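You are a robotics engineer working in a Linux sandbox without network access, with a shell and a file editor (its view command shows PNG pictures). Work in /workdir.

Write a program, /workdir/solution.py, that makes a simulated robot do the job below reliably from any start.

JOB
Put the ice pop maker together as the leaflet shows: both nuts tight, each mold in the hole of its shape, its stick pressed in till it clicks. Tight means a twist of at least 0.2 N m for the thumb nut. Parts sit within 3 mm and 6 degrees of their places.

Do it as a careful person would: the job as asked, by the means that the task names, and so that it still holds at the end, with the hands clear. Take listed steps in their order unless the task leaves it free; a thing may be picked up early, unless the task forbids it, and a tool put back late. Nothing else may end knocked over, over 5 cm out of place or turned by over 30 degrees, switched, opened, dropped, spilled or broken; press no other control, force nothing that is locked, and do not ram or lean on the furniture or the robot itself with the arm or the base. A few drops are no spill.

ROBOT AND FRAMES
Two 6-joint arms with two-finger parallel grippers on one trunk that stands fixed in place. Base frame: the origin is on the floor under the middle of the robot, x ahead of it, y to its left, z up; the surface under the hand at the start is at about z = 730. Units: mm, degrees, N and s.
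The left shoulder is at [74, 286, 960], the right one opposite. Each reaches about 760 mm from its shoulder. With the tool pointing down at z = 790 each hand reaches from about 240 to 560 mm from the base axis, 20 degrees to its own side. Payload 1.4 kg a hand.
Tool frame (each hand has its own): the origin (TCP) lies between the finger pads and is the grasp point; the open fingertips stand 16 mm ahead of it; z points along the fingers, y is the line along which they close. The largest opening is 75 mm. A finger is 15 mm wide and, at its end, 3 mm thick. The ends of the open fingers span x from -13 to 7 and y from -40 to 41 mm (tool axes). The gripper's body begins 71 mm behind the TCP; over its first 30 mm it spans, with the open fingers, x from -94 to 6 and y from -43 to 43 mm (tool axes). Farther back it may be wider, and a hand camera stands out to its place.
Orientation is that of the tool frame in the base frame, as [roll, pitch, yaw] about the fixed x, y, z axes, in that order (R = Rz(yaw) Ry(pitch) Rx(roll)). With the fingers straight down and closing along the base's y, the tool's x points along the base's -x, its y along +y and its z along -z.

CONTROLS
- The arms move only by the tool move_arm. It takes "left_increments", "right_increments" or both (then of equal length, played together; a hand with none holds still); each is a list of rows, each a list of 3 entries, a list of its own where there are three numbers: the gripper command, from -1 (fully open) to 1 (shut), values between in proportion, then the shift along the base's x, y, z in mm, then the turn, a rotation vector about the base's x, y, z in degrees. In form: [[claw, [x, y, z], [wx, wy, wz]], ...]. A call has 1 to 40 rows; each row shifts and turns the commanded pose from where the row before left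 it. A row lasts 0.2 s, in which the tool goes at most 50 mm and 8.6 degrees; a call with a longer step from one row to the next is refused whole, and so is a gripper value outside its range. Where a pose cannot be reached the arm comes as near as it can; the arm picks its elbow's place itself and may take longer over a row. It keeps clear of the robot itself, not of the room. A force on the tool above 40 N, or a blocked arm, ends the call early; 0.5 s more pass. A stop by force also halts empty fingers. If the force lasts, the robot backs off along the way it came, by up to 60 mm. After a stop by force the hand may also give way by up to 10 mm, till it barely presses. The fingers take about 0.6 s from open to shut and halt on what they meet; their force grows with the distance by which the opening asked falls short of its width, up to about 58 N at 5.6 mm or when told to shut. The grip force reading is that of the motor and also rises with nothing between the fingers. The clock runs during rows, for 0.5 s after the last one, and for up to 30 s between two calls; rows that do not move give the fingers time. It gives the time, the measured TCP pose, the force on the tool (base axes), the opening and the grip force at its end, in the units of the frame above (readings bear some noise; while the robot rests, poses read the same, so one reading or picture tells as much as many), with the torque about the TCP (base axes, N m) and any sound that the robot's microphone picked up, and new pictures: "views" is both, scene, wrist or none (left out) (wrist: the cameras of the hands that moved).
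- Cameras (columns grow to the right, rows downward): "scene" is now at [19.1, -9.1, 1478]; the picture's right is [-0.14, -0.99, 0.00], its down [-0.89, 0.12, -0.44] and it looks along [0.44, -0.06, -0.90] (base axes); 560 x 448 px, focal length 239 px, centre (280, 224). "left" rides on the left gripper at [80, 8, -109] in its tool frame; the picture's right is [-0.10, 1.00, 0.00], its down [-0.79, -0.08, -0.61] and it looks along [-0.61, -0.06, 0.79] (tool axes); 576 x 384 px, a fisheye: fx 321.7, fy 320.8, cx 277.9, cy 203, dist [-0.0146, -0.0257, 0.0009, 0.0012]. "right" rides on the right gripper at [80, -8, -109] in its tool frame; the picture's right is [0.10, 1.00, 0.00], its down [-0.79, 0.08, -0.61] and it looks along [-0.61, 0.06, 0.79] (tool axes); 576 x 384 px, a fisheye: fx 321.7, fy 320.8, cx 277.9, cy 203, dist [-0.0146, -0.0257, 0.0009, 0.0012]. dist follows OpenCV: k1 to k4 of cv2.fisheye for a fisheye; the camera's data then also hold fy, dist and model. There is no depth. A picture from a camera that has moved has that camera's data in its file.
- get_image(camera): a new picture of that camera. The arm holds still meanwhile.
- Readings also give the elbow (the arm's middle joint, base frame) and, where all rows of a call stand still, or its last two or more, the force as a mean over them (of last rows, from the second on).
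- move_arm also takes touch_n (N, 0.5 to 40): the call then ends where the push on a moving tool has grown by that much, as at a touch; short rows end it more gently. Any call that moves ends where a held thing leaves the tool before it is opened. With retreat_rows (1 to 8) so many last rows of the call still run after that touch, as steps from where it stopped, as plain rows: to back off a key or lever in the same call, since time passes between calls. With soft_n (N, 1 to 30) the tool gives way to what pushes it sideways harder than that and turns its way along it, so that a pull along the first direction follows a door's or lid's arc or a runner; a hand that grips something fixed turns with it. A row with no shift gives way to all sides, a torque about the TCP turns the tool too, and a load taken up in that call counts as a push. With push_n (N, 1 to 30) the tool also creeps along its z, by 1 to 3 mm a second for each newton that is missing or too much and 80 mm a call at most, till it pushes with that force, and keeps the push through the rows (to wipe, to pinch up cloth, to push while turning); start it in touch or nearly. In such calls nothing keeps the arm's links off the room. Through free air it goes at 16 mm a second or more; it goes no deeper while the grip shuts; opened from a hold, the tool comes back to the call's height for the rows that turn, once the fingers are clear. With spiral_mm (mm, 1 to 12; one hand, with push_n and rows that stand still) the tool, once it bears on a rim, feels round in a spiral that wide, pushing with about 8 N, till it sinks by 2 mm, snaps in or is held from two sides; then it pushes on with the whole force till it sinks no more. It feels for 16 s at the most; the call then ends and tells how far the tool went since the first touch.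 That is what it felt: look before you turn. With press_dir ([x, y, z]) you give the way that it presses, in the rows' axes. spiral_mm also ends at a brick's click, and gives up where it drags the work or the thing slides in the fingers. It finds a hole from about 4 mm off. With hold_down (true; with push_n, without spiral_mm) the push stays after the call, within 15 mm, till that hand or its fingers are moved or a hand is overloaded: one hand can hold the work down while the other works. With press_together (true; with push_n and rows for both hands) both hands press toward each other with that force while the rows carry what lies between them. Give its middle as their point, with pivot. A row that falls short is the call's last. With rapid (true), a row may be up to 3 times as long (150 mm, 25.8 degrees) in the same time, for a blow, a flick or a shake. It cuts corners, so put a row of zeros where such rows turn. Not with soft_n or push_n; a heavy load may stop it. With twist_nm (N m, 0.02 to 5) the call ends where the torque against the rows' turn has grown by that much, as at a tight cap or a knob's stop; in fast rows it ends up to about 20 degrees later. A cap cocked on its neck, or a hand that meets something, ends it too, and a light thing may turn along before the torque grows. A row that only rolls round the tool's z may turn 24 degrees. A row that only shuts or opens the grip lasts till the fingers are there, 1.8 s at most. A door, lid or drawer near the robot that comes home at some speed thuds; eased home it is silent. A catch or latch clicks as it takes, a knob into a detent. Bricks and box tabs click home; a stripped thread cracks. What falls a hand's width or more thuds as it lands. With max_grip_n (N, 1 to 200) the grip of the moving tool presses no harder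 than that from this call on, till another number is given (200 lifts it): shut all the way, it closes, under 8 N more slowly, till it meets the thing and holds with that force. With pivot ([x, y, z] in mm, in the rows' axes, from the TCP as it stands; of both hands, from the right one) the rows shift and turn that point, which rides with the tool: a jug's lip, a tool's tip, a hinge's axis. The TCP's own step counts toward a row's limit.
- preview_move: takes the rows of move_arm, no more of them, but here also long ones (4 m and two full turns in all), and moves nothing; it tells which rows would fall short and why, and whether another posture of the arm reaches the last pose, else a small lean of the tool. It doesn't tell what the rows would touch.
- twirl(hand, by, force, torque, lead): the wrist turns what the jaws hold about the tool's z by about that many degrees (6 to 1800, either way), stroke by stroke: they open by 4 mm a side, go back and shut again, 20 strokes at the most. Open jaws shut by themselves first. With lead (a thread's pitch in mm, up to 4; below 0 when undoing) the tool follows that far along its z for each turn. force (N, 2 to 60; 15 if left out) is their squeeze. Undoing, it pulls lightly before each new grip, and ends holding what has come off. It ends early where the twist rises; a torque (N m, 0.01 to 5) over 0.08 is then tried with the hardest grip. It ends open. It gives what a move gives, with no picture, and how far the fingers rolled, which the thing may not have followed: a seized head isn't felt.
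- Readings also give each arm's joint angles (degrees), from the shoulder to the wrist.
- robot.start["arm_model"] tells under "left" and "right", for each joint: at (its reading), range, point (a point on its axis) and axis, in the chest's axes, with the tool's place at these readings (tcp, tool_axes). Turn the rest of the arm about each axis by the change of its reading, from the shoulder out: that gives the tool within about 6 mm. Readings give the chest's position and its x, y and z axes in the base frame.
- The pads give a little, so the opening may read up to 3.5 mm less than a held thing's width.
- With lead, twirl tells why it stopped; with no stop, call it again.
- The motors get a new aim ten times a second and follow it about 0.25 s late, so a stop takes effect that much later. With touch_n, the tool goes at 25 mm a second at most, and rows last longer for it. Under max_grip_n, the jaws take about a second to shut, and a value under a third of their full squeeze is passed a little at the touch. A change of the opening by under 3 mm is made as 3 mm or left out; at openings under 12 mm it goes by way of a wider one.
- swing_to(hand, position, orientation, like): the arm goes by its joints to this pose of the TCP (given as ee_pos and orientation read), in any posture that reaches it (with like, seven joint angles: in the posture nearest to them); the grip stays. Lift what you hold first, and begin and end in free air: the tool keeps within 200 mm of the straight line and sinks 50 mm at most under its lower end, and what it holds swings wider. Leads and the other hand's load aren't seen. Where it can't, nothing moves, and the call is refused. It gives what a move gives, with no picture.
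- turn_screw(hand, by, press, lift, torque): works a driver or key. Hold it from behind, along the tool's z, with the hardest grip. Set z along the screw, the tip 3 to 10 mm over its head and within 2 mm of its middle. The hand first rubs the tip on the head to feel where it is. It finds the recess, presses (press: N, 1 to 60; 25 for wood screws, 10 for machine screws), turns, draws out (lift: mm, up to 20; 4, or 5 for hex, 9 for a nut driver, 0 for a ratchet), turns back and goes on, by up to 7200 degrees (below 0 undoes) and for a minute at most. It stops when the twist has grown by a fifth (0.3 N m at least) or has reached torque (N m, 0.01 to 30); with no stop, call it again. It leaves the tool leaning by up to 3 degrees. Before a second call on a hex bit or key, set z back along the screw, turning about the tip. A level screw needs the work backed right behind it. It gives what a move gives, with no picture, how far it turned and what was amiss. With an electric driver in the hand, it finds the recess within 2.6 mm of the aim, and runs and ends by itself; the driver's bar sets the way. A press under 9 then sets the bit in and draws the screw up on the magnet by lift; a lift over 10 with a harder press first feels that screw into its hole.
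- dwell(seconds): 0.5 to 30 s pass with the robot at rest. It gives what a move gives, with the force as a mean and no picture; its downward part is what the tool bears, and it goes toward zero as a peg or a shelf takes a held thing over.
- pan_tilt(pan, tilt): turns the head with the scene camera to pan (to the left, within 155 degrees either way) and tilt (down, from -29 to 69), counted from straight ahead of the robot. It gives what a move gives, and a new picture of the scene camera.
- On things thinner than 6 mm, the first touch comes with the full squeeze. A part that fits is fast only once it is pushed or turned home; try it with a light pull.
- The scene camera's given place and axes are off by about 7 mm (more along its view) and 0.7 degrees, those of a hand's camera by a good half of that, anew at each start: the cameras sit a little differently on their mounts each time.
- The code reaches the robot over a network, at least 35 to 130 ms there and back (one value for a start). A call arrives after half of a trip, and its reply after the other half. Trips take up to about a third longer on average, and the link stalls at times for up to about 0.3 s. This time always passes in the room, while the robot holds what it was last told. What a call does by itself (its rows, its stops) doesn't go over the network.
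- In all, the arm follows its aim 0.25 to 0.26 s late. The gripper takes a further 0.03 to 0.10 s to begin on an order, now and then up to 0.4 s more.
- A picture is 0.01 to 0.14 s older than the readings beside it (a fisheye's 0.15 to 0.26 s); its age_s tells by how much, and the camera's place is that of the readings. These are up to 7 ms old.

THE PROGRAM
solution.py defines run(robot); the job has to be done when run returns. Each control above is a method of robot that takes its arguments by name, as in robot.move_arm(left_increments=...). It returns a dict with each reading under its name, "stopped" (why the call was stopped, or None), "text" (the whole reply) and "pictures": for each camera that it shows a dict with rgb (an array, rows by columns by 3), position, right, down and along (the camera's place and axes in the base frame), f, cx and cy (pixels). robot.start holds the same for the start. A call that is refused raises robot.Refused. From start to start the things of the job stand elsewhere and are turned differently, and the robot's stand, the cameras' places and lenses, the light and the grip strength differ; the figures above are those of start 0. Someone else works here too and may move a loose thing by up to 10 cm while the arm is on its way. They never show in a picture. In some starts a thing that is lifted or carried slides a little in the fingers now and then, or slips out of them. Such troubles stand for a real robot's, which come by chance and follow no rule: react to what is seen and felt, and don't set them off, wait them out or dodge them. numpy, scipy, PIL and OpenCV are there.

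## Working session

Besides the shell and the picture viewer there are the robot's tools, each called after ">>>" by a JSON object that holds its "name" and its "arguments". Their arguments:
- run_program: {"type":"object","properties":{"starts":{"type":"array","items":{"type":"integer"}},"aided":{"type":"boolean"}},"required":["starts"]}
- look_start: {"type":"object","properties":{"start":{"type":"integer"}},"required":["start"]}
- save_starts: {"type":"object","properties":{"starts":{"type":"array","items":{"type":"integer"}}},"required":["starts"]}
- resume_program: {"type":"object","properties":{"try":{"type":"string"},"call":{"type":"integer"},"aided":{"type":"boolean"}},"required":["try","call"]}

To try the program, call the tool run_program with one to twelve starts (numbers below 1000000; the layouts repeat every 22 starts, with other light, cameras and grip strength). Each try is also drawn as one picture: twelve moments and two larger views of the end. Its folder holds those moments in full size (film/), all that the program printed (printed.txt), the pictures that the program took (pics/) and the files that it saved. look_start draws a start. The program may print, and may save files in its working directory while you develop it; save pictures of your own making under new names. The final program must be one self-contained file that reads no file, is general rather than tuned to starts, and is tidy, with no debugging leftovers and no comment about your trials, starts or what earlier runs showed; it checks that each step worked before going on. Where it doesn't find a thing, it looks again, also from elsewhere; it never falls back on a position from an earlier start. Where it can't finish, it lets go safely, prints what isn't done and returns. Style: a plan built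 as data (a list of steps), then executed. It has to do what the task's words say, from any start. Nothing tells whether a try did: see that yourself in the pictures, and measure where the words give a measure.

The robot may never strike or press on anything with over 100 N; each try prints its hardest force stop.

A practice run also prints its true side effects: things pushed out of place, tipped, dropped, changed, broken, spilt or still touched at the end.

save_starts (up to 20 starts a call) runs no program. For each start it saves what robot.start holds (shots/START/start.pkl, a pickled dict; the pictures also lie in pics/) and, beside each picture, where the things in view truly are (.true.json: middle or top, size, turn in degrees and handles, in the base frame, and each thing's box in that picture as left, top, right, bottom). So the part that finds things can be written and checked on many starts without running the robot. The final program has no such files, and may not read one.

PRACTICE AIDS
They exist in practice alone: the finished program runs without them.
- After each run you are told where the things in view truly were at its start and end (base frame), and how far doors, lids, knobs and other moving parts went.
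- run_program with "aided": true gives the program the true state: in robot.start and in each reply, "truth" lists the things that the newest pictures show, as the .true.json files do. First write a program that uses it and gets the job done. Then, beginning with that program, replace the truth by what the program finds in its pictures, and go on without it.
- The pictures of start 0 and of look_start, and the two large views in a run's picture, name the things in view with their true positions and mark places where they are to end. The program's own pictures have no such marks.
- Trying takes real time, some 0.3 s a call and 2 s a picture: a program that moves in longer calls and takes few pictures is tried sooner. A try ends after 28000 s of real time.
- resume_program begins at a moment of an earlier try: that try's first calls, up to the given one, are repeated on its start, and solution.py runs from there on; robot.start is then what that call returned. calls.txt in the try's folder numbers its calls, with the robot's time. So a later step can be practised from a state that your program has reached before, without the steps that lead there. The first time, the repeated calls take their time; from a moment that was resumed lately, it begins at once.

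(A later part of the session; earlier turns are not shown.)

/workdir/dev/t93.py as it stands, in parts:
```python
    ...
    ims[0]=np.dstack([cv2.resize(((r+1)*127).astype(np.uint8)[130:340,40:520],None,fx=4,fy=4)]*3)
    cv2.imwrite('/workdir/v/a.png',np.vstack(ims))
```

```bash
cd /workdir; cat runs/042_start101/printed.txt | head -60; ls runs/042_start101/film
```

```text
place left stand, attempt 1: the stand has slipped out of the right hand
place right stand, attempt 1: no stand is found
place right stand, attempt 2: no stand is found
place right stand, attempt 3: no stand is found
place right stand, attempt 4: no way is found to bring the stand to its place
place right stand, attempt 5: no way is found to bring the stand to its place
place right stand, attempt 6: no way is found to bring the stand to its place
place right stand, attempt 7: no way is found to bring the stand to its place
place right stand, attempt 8: no way is found to bring the stand to its place
place right stand, attempt 9: no way is found to bring the stand to its place
place right stand, attempt 10: no way is found to bring the stand to its place
place right stand, attempt 11: no way is found to bring the stand to its place
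place right stand, attempt 12: no way is found to bring the stand to its place
place right stand, attempt 13: no way is found to bring the stand to its place
place right stand, attempt 14: no way is found to bring the stand to its place
place right stand, attempt 15: no way is found to bring the stand to its place
place right stand, attempt 16: no way is found to bring the stand to its place
place right stand, attempt 17: no way is found to bring the stand to its place
place right stand, attempt 18: no way is found to bring the stand to its place
Not done: place right stand; place top plate; screw right nut; screw left nut; place far round mold; place far square mold; place far flat mold; place near round mold; place near square mold; place near flat mold; plug far round stick; plug far square stick; plug far flat stick; plug near round stick; plug near square stick; plug near flat stick; put back rack; inspect
00_0s.png
01_22s.png
02_91s.png
03_118s.png
04_172s.png
05_220s.png
06_304s.png
07_364s.png
08_495s.png
09_577s.png
10_755s.png
11_796s.png
```

```bash
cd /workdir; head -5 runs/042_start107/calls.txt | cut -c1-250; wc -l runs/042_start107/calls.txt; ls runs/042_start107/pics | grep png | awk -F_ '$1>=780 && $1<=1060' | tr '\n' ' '
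```

```text
1 2.8 s move_arm
2 6.7 s move_arm
3 7.7 s move_arm
4 8.8 s move_arm
5 10.0 s pan_tilt
2080 runs/042_start107/calls.txt
1001_left.png 1009_left.png 1026_left.png 1029_right.png 1033_scene.png 1035_right.png 1037_right.png 1039_right.png 1043_scene.png 1045_right.png 1047_right.png 1049_right.png 1053_scene.png 1055_left.png 1057_left.png 1059_left.png 782_left.png 793_left.png 795_left.png 802_left.png 804_left.png 811_left.png 823_left.png 827_right.png 838_right.png 840_right.png 852_right.png 860_right.png 862_right.png 877_right.png 880_right.png 889_right.png 891_right.png 901_right.png 909_right.png 921_right.png 923_right.png 937_right.png 940_right.png 951_right.png 953_right.png 959_right.png 973_right.png 988_right.png 991_left.png 
```

```bash
cd /workdir; cat src/m_fitting.py
```

```text
# ------------------------------------------------------------------ fitting the parts

SEATED, SETTLING = np.array([0.6, 0.6, 0.4, 0.6, 0.6, 1.5]), np.array([1.5, 1.5, 2.5, 1.5, 1.5, 1.5])
NUT_OPENING, TIGHT = 40.0, 0.33


class Fitter(Handler):
    """Puts parts into their seats, screws them on and presses them home."""

    def feel_for(self, body, height):
        """Circles ever wider with a held thing that bears on a rim, until its middle sinks below a height."""
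        hand = body.arm.hand
        aim, circle = self.aims[hand], rot(Z, range(0, 360, 30)) @ X
        for radius in (3, 4.5) if body.kind == "nut" else (4, 5.5, 7, 8.5, 10):  # A stud sways along with a nut.
            self.steer(hand, [shifted(aim, radius * way) for way in circle], 8, 8, 0)
            if body.centre[2] < height:
                break
        self.steer(hand, [aim], 8, 8)

    def insert(self, body, seat, T):
        """Lowers a held part into its seat, past each rim on the way, and keeps hold of it."""
        hand, body.goal = body.arm.hand, seat.parent.T @ T

        def over(height):
            return shifted(seat.parent.T @ T, height * Z)

        def level(height):
            return apply(over(height), body.shape.centre)[2]

        self.travel(hand, over(seat.gates[0][0] + 14) @ invert(body.grip))
        for gate, play in seat.gates:
            past, deep = gate - min(gate / 2, 7), gate - min(gate + 1, 12)
            for attempt in range(10 if body.kind == "nut" else 6):
                if attempt or body.centre[2] > level(gate + 20):
                    self.line_up(body, over(gate + 9), 2)
                self.check_hold(body, wary=attempt in (2, 4))
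                astray = CHANCE.normal(size=6) * (1, 1, 0, 0, 0, 30 / body.shape.radius) * 0.4 * (attempt % 6)
                self.line_up(body, over(gate + 3) @ twist(astray), play, seat.gates[0][0] - gate)
                ease = self.strain(hand) + 4
                self.sink(body, over(deep) @ twist(astray), ease)
                if body.centre[2] > level(past):
                    self.feel_for(body, level(gate - 3))
                    self.sink(body, shifted(body.T, (level(deep) - body.centre[2]) * Z), ease)
                if body.centre[2] < level(past):
                    break
                self.world.jolt(body.arm)
                self.world.loosen([seat.parent], SEATED)
                self.world.slip(body, 2)
                if body.kind == "stand":  # Seen end-on, its distance is unsure; the rim tells its height.
                    on_rim, spread = shifted(body.T, (level(gate) - body.centre[2]) * Z), (30, 30, 1.5, 30, 30, 30)
                    self.world.tie(body, on_rim, seat.parent, spread, np.eye(3), body.centre)
                self.lower(hand, -10)
            else:
                raise Failure(f"the {body.kind} does not go in")
        if seat.force:
            self.line_up(body, over(WAIST + 4), 2)
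            return self.wedge(body, seat, T)
        if gate > 25:
            self.line_up(body, over(6), 2, tries=1)
        self.sink(body, shifted(body.T, (level(-4) - body.centre[2]) * Z), ease)
        if body.centre[2] > level(4) and family(body.kind) != "stick":
            self.feel_for(body, level(3))

    def inward(self, stick):
        """The way to push on a stick: down, and a little toward the plate's middle lest the assembly tip."""
        plate = self.world.one("plate")
        return unit(-0.18 * plate.T[:3, 1] * np.sign(apply(invert(plate.T), stick.centre)[1]) - Z)

    def drive(self, body, hand, way, depth, forces):
        """Pushes the tool down by a depth, harder while it is held up, unless a thing clicks; gives the last force."""
        arm, start, touch = self.arms[hand], self.aims[hand], self.arms[hand].reading[:3, 3]
        gone, stage = 0.0, 0
        for _ in range(50):
            force = forces[stage]
            aim = links(hand, straining(hand, shifted(start, -(gone + 4) * Z), force * way))[0]
            through, way_gone = self.steer(hand, [aim], 7, 2, 2), touch - arm.reading[:3, 3]
            stage = max(stage + int(way_gone[2] < gone + 2.5) - int(way_gone[2] > gone + 6), 0)
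            gone = way_gone[2]
            if body.clicked or not through or gone > depth or stage == len(forces) or norm(way_gone[:2]) > 12:
                break
        self.steer(hand, [shifted(start, -gone * Z)], 20, 5)
        self.world.jolt(arm)
        self.world.shake()
        return force

    def wedge(self, stick, seat, T):
        """Pushes a held stick into a mold that grips its blade, with a look before and another on the way."""
        hand = stick.arm.hand
        for goal in (11, -8):
            self.look(hand)
            height = misfit(stick, seat)[1]
            if not stick.clicked:
                self.line_up(stick, shifted(seat.parent.T @ T, min(height, WAIST) * Z), 1.0, CAP, 3)
                self.drive(stick, hand, self.inward(stick), height - goal, np.arange(0, seat.force + 1, 2))

    def wedge_on(self, stick, seat):
        """Takes a steep hold, if there is one, of a stick that is stuck on its way into a mold, and pushes it on."""
        T = min(seat.poses, key=lambda T: angle((seat.parent.T @ T)[:3, 0], stick.T[:3, 0]))
        planner, seat = Planner(self.world, stick, self.whim), seat._replace(poses=T[None], lean=35)
        leg = planner.direct_leg(planner.first_holds([(0, [Z])], seat), seat)
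        if leg:
            self.pinch(stick, leg.hold)
            self.note_held(stick, leg.hold)
            self.wedge(stick, seat, T)
            self.leave(stick)

    def leave(self, body):
        """Lets go of a part in its seat, and looks at it."""
        hand = body.arm.hand
        self.lower(hand, 0)
        self.let_go(hand)
        self.world.loosen([body], SETTLING)
        self.world.shake(0.5)
        self.look(hand)

    def set_in(self, body, seat, T):
        """Puts a held part into its seat, lets go of it and makes sure that it sits there."""
        world, hand = self.world, body.arm.hand
        self.insert(body, seat, T)
        self.leave(body)
        margin = 2 if seat.parent.kind == "rack" else 1
        if not sits(body, seat, margin):
            world.loosen([body], 2 * SETTLING)
            self.scan(hand, apply(body.T, body.shape.skin(120)[0]), 2, near=170, flattest=75)
        self.expect_no_surprise()
        if not sits(body, seat, margin):
            raise Failure(f"the {body.kind} does not sit in its place")
        if family(body.kind) != "stick":
            T = seat.parent.T @ T
            world.tie(body, T, seat.parent, SEATED, T[:3, :3], T[:3, 3])

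    def lay_aside(self, body):
        """Frees the hand that holds a thing; a stick goes into the rack if it can."""
        sure = not any(other.doubted for other in self.world.bodies)
        for seat in rack_seats(self.world) if family(body.kind) == "stick" and sure else ():
            leg = Planner(self.world, body).leg(seat)
            if leg and leg.to == "seat":
                return self.set_in(body, seat, leg.T)
        return super().lay_aside(body)

    def twist_nut(self, hand, stand, degrees, press=0.0, **options):
        """Turns the tool clockwise about a stud, pressing down by so much for all but the last of the way."""
        T, turns = self.arms[hand].T, np.linspace(0, degrees, 1 + math.ceil(degrees / 8))[1:]
        about = stand.T @ turned(np.zeros(3), -turns) @ invert(stand.T)
        sunk = press * (turns < degrees - 20)
        return self.follow(hand, shifted(about @ T, -sunk[:, None] * Z), 8.5, **options)

    def start_nut(self, nut, seat):
        """Sets a held nut on its stud and gives it the first turn."""
        hand, stand = nut.arm.hand, seat.parent
        poses = sweep(self.world, hand, stand)
        self.insert(nut, seat, turned(NUT_STARTS * Z, azimuth((invert(stand.T) @ poses[1] @ nut.grip)[:3, 0])))
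        if not sits(nut, seat, 1.3):
            raise Failure("the nut has gone down beside the stud")
        self.twist_nut(hand, stand, 4 * len(poses) - 12, twist_nm=0.2)
        self.lower(hand, 0)
        self.world.jolt(nut.arm)
        self.world.pass_to(nut, None)
        self.world.put(nut, stand.T @ pose(at=NUT_STARTS * Z), SEATED)

    def regrip_nut(self, hand, poses, index, force):
        """Opens the fingers round a nut, rolls them to one of the poses of the sweep and shuts them again."""
        arm = self.arms[hand]
        self.open_to(hand, NUT_OPENING)
        now = (poses[:, :3, 0] @ arm.T[:3, 0]).argmax()
        way = np.linspace(now, index, 1 + math.ceil(abs(now - index) / 4)).round().astype(int)
        self.follow(hand, poses[way], 20, rapid=True)
        self.settle(hand, poses[index], 1.5, 1.5, 2)
        self.open_to(hand, 0, max_grip_n=force)
        if not 21 < arm.opening < 30:
            raise Failure("the nut is not between the fingers")

    def tighten(self, hand, stand, poses):
        """Turns a nut on in small steps with a hard grip; gives the twist that it has come to."""
        self.regrip_nut(hand, poses, max(len(poses) // 2 - 10, 0), 200)
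        torques = [0.0]
        while len(torques) < 24 and min(torques[-2:]) < TIGHT and torques[-1] < TIGHT + 0.09:
            self.twist_nut(hand, stand, 3)
            torques.append(self.reply[hand + "_torque"][2])
        self.relax(hand)
        return np.sort(torques)[-3:].mean()

    def screw_down(self, nut, seat, hand):
        """Turns a nut that sits on its stud, stroke by stroke, until it is tight; gives the twist."""
        world, arm, stand = self.world, self.arms[hand], seat.parent
        poses = sweep(world, hand, stand)
        if norm(arm.T[:3, 3] - poses[0, :3, 3]) > 10:
            self.reach(nut, hand, invert(nut.T) @ poses[0], NUT_OPENING)
        for _ in range(10 + 900 // len(poses)):
            self.regrip_nut(hand, poses, 0, 15)
            if self.twist_nut(hand, stand, 4 * len(poses) - 8, 3, twist_nm=0.15):
                continue
            self.open_to(hand, NUT_OPENING)
            world.shake()
            world.put(nut, stand.T @ pose(at=(NUT_ENDS + 1.5) * Z), np.array([1, 1, 2.5, 1, 1, 1]))
            self.look(hand)
            poses = sweep(world, hand, stand)
            down = apply(invert(stand.T), nut.T[:3, 3])[2] < NUT_ENDS + 3
            torque = self.tighten(hand, stand, poses) if down else 0
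            if torque > TIGHT - 0.05:
                self.let_go(hand)
                world.shake(2)
                self.look(hand)
                return torque
        raise Failure("the nut does not come tight")

    def pressing(self, body, sites, force):
        """The best hand, pose in a thing's frame and opening with which the fingertips bear on one of some sites."""
        options, tips = [], block((-4.5, 5.8), (0,), FINGERTIP[2:])
        for (point, axis, opening, cost), side, lean in itertools.product(sites, (1, -1), range(-40, 41, 5)):
            along_fingers = rot(axis, lean) @ -Z
            R = np.c_[np.cross(side * axis, along_fingers), side * axis, along_fingers]
            lowest = min(tips @ R.T, key=lambda tip: tip[2]) if lean else R @ FINGERTIP
            options.append((pose(R, point - lowest), opening, cost + (lean / 40) ** 2))
        every = Grasps(*map(np.array, zip(*options)))
        poses, best = body.T @ every.poses, (np.inf,)
        for hand in HANDS:
            space = Space(self.world, hand, [body], alone=True)
            costs = hardship(space, [backed(poses, distance) for distance in (0, 25, STAND_OFF)], every.widths)
            costs += every.costs + yielding(hand, poses, force) + self.whim * CHANCE.random(len(costs))
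            if costs.min() < best[0]:
                best = costs.min(), hand, every.poses[costs.argmin()], every.widths[costs.argmin()]
        if len(best) == 1:
            raise Failure(f"no hand can press on the {body.kind}")
        return best[1:]

    def press(self, body, sites, way, height, forces):
        """Pushes with the fingertips on a thing that has so far still to go; gives the last force."""
        hand, local, opening = self.pressing(body, sites, forces[-1] * way)
        world, arm = self.world, self.arms[hand]
        self.reach(body, hand, shifted(local, 4 * Z), opening)
        self.lower(hand, 4)
        force = self.drive(body, hand, way, height + 14, forces)
        body.T = shifted(body.T, -np.clip((body.T @ local - arm.T)[2, 3], 0, height) * Z)
        self.slide(hand, backed(arm.T, STAND_OFF), pace=8)
        world.shake(1.5)
        world.loosen([body], np.array([0.5, 0.5, 2, 1, 1, 1]))
        self.look(hand)
        return force

    def press_home(self, stick, seat):
        """Pushes on a stick's cap at both sides of the handle until it clicks."""
        sites, height = [((CAP + 4) * Z, X, 27, 0), ((CAP + 4) * Z, Y, 17, 1)], max(misfit(stick, seat)[1], 0)
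        forces = (6, 12, 17, 21, 25, 29, 33, 37) if height < 8 else (*range(0, 20, 2), 22, 26, 30, 34)
        force = self.press(stick, sites, self.inward(stick), height, forces)
        if not stick.clicked and (misfit(stick, seat)[1] > 0.8 or force < 29):
            raise Failure(f"the {stick.kind} does not click")

    def straighten(self):
        """Presses the plate level again, if the stands have rocked in their sockets and stuck there."""
        base, plate = self.world.one("base"), built_in(self.world, "plate", "top")
        for ends in ((1, -1), (1,), (-1,), ()):
            rise = plate.T[:3, 1] @ base.T[:3, 2]
            if abs(rise) < 2.2 * RAD:
                return
            sites = [(np.array([end * 112, 25 * np.sign(rise), PLATE_TOP]), axis, 3, 0)
                     for end in ends for axis in rot(Z, range(0, 180, 30)) @ X]
            if sites:
                self.press(plate, sites, -Z, 0, (8, 16, 22))
        raise Failure("the plate does not lie level")
```

```bash
cd /workdir; cat > dev/cs.py <<'EOF'
"""Contact sheet of a clean run's pictures: cs.py RUN scale cols calls/ranges"""
import sys, glob, os, cv2, numpy as np
run, scale, cols = sys.argv[1], float(sys.argv[2]), int(sys.argv[3])
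d = glob.glob(f"/workdir/runs/{run}*")[0]
times = {int(l.split()[0]): l.split()[1] for l in open(d + "/calls.txt")}
files = sorted((int(os.path.basename(f).split("_")[0]), f) for f in glob.glob(d + "/pics/*.png"))
want = []
for a in sys.argv[4:]:
    lo, _, hi = a.partition("-")
    want += [(n, f) for n, f in files if int(lo) <= n <= int(hi or lo)]
tiles = []
for n, f in want:
    im = cv2.imread(f)
    if "scene" not in f:
        im = im[::-1, ::-1]
    else:
        im = im[20:404, :560]
        im = cv2.copyMakeBorder(im, 0, 0, 0, 16, 0)
    im = cv2.resize(np.ascontiguousarray(im), None, fx=scale, fy=scale, interpolation=cv2.INTER_AREA if scale < 1 else cv2.INTER_CUBIC)
    cv2.putText(im, f"{n}{os.path.basename(f).split('_')[1][0]} {times.get(n)}", (3, 14), 0, 0.5, (255, 255, 255), 2)
    cv2.putText(im, f"{n}{os.path.basename(f).split('_')[1][0]} {times.get(n)}", (3, 14), 0, 0.5, (0, 0, 0), 1)
    tiles.append(im)
while len(tiles) % cols:
    tiles.append(np.zeros_like(tiles[0]))
cv2.imwrite("/workdir/v/a.png", np.vstack([np.hstack(tiles[i:i + cols]) for i in range(0, len(tiles), cols)]))
EOF
python3 dev/cs.py 042_start107 0.6 5 827-1035
```

```text
(no output)
```

View /workdir/v/a.png

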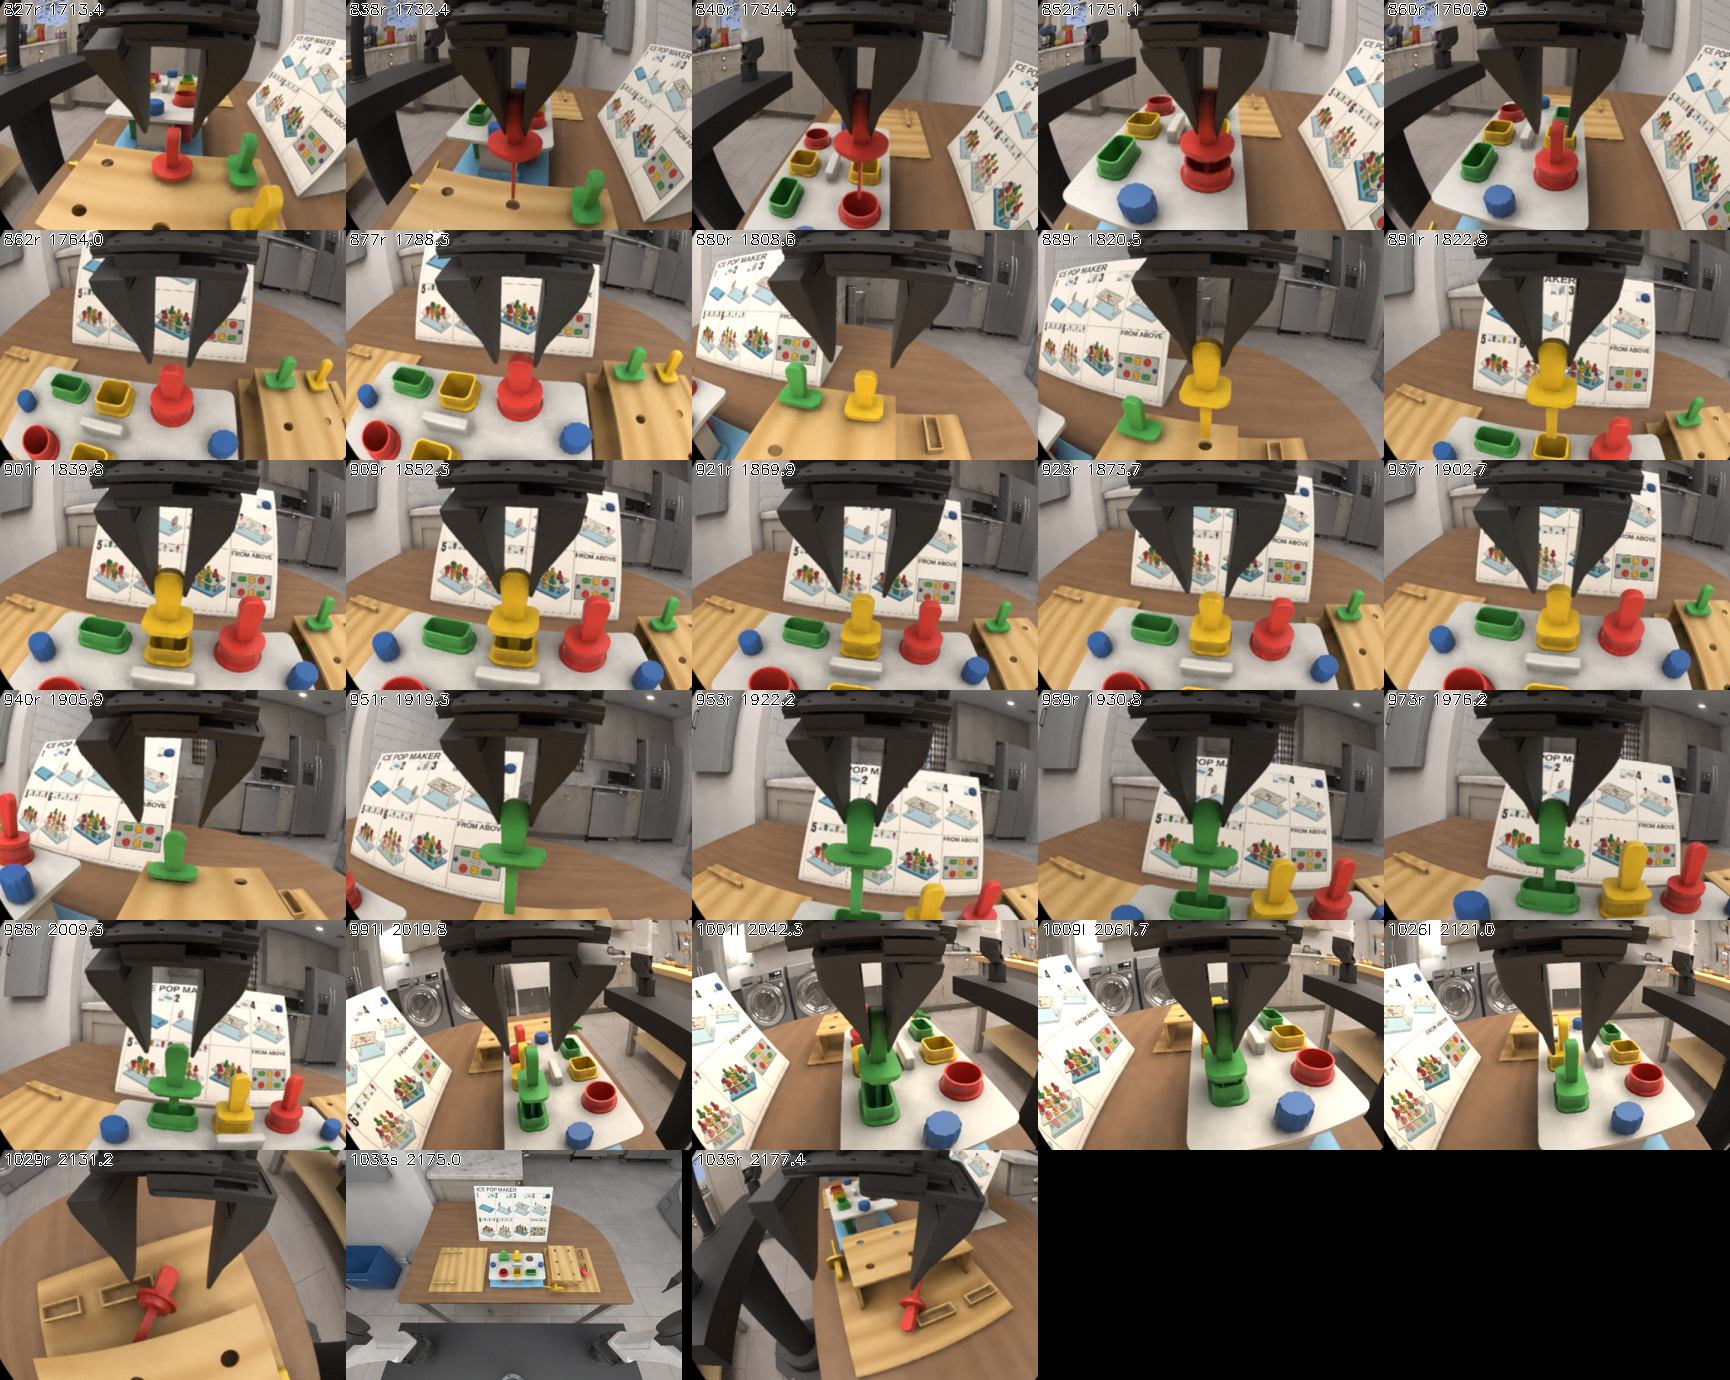

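```bash
cd /workdir; python3 dev/cs.py 042_start107 1.5 2 991-1026; sed -n '985,1030p' runs/042_start107/calls.txt | tr '\n' ';'
```

```text
985 2004.2 s move_arm;986 2005.1 s move_arm;987 2008.5 s move_arm;988 2009.3 s move_arm;989 2013.3 s move_arm;990 2018.6 s move_arm;991 2019.8 s move_arm;992 2020.9 s pan_tilt;993 2024.7 s move_arm;994 2025.6 s move_arm;995 2028.7 s move_arm;996 2029.5 s move_arm;997 2032.6 s move_arm;998 2033.5 s move_arm;999 2037.3 s move_arm;1000 2038.1 s move_arm;1001 2042.3 s move_arm;1002 2043.2 s move_arm;1003 2048.4 s move_arm;1004 2051.6 s move_arm;1005 2052.5 s move_arm;1006 2056.2 s move_arm;1007 2057.0 s move_arm;1008 2060.8 s move_arm;1009 2061.7 s move_arm;1010 2065.3 s move_arm;1011 2066.1 s move_arm;1012 2069.5 s move_arm;1013 2070.4 s move_arm;1014 2086.6 s move_arm;1015 2087.4 s move_arm;1016 2088.5 s move_arm;1017 2092.2 s move_arm;1018 2093.4 s move_arm;1019 2094.5 s pan_tilt;1020 2100.0 s move_arm;1021 2100.9 s move_arm;1022 2106.0 s move_arm;1023 2106.9 s move_arm;1024 2113.8 s move_arm;1025 2114.7 s move_arm;1026 2121.0 s move_arm;1027 2126.7 s move_arm;1028 2127.6 s move_arm;1029 2131.2 s move_arm;1030 2132.1 s move_arm;
```

View /workdir/v/a.png

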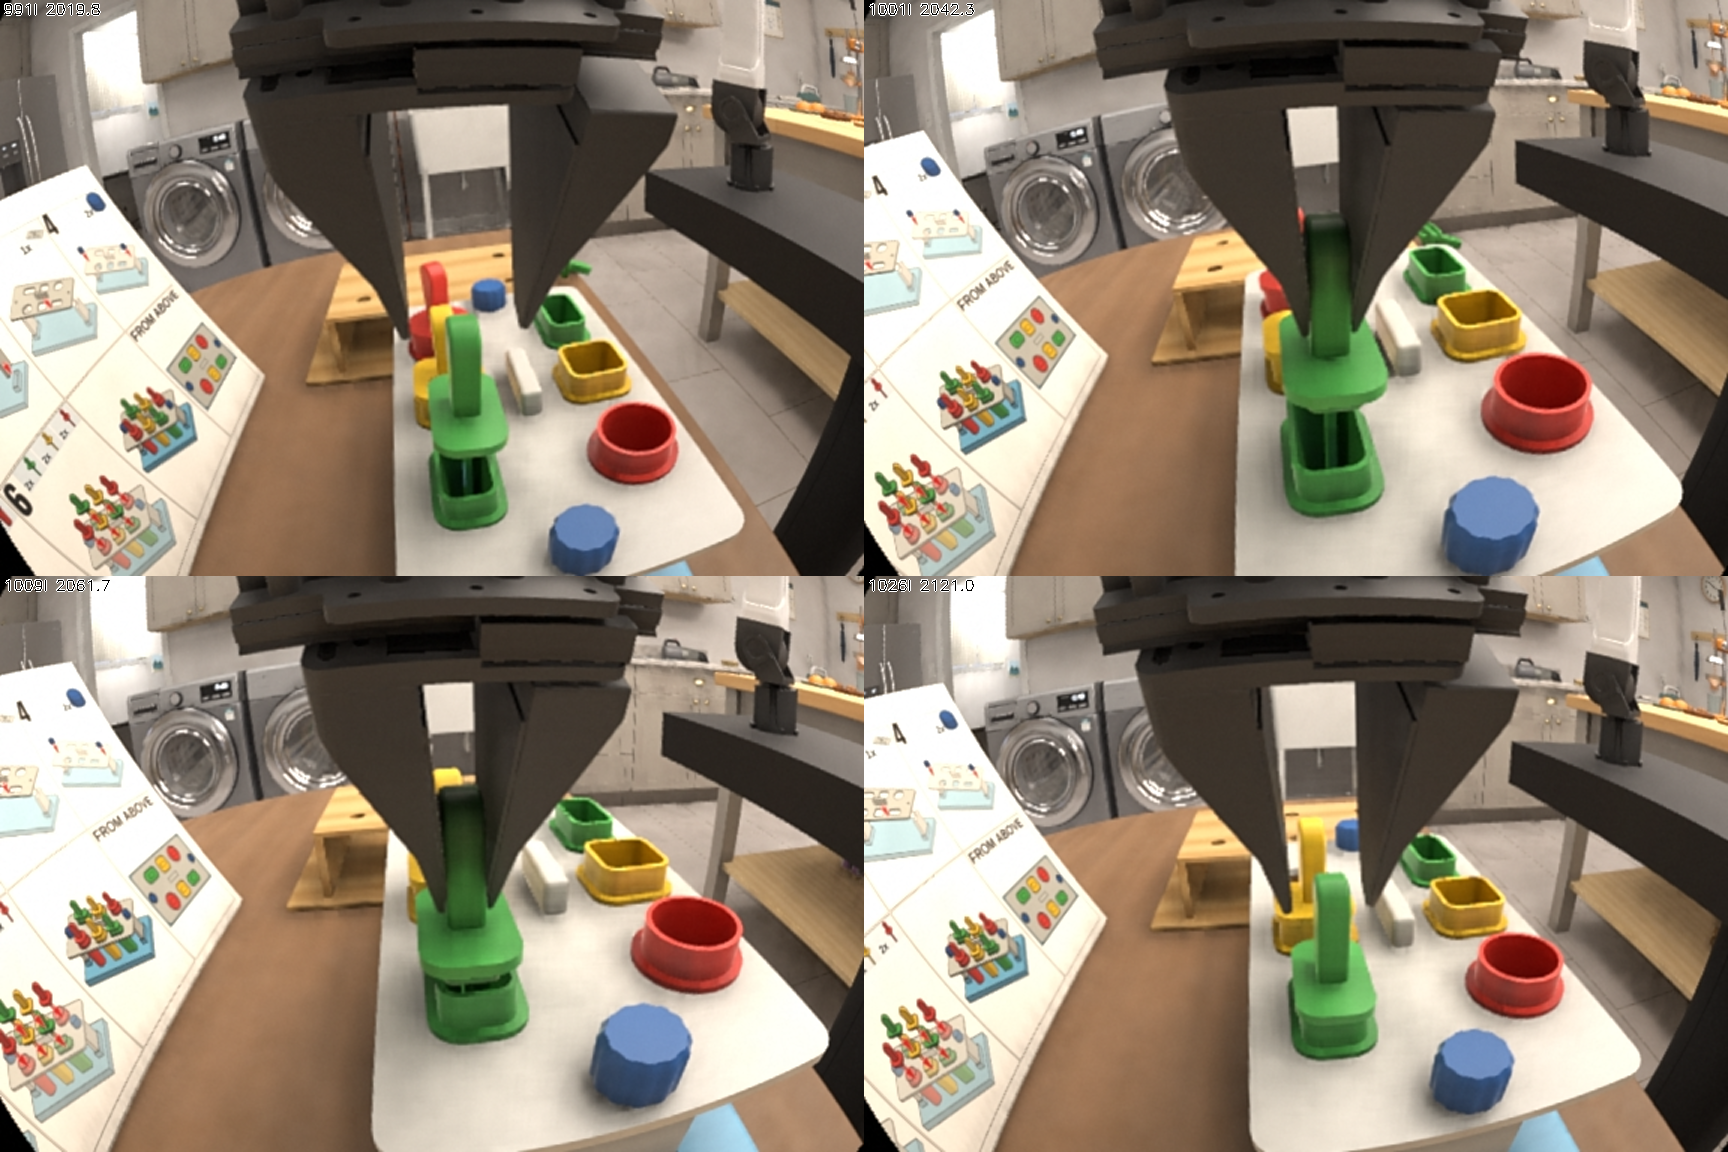

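```bash
cd /workdir; ls runs/042_start101/pics | grep png | awk -F_ '$1+0<=130' | tr '\n' ' '; sed -n '50,130p' runs/042_start101/calls.txt | sed 's/move_arm/m/' | tr '\n' ';'
```

```text
000_left.png 000_right.png 000_scene.png 006_scene.png 009_left.png 012_left.png 014_left.png 017_left.png 021_right.png 024_right.png 026_right.png 029_right.png 032_right.png 034_right.png 039_left.png 056_left.png 060_right.png 077_right.png 079_right.png 093_right.png 096_right.png 106_right.png 114_scene.png 116_left.png 118_left.png 121_left.png 124_right.png 127_right.png 129_right.png 50 143.5 s m;51 144.6 s m;52 145.7 s m;53 146.8 s m;54 148.0 s m;55 150.1 s m;56 152.1 s m;57 153.4 s m;58 154.6 s m;59 156.9 s m;60 157.8 s m;61 159.5 s m;62 160.3 s m;63 161.9 s m;64 163.2 s m;65 165.2 s m;66 166.3 s m;67 167.4 s m;68 168.8 s m;69 170.5 s m;70 172.4 s m;71 173.7 s m;72 174.9 s m;73 177.1 s m;74 178.0 s m;75 187.0 s m;76 187.8 s m;77 189.4 s m;78 190.5 s m;79 192.5 s m;80 193.6 s m;81 194.7 s m;82 196.1 s m;83 197.2 s m;84 198.5 s m;85 199.4 s m;86 208.8 s m;87 209.7 s m;88 211.0 s m;89 212.3 s m;90 217.8 s m;91 219.2 s m;92 220.4 s pan_tilt;93 226.6 s m;94 227.5 s m;95 230.2 s m;96 231.0 s m;97 236.1 s m;98 237.1 s m;99 242.4 s m;100 247.8 s m;101 248.7 s m;102 251.9 s m;103 252.7 s m;104 257.2 s m;105 258.1 s m;106 264.0 s m;107 268.8 s m;108 269.9 s m;109 271.0 s pan_tilt;110 275.1 s m;111 276.1 s m;112 279.4 s m;113 280.3 s m;114 282.4 s m;115 283.3 s m;116 286.9 s m;117 287.8 s m;118 290.3 s m;119 291.2 s m;120 294.2 s m;121 299.4 s m;122 300.3 s m;123 304.1 s m;124 304.9 s m;125 307.5 s m;126 308.3 s m;127 311.9 s m;128 312.7 s m;129 315.1 s m;130 315.9 s m;
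```

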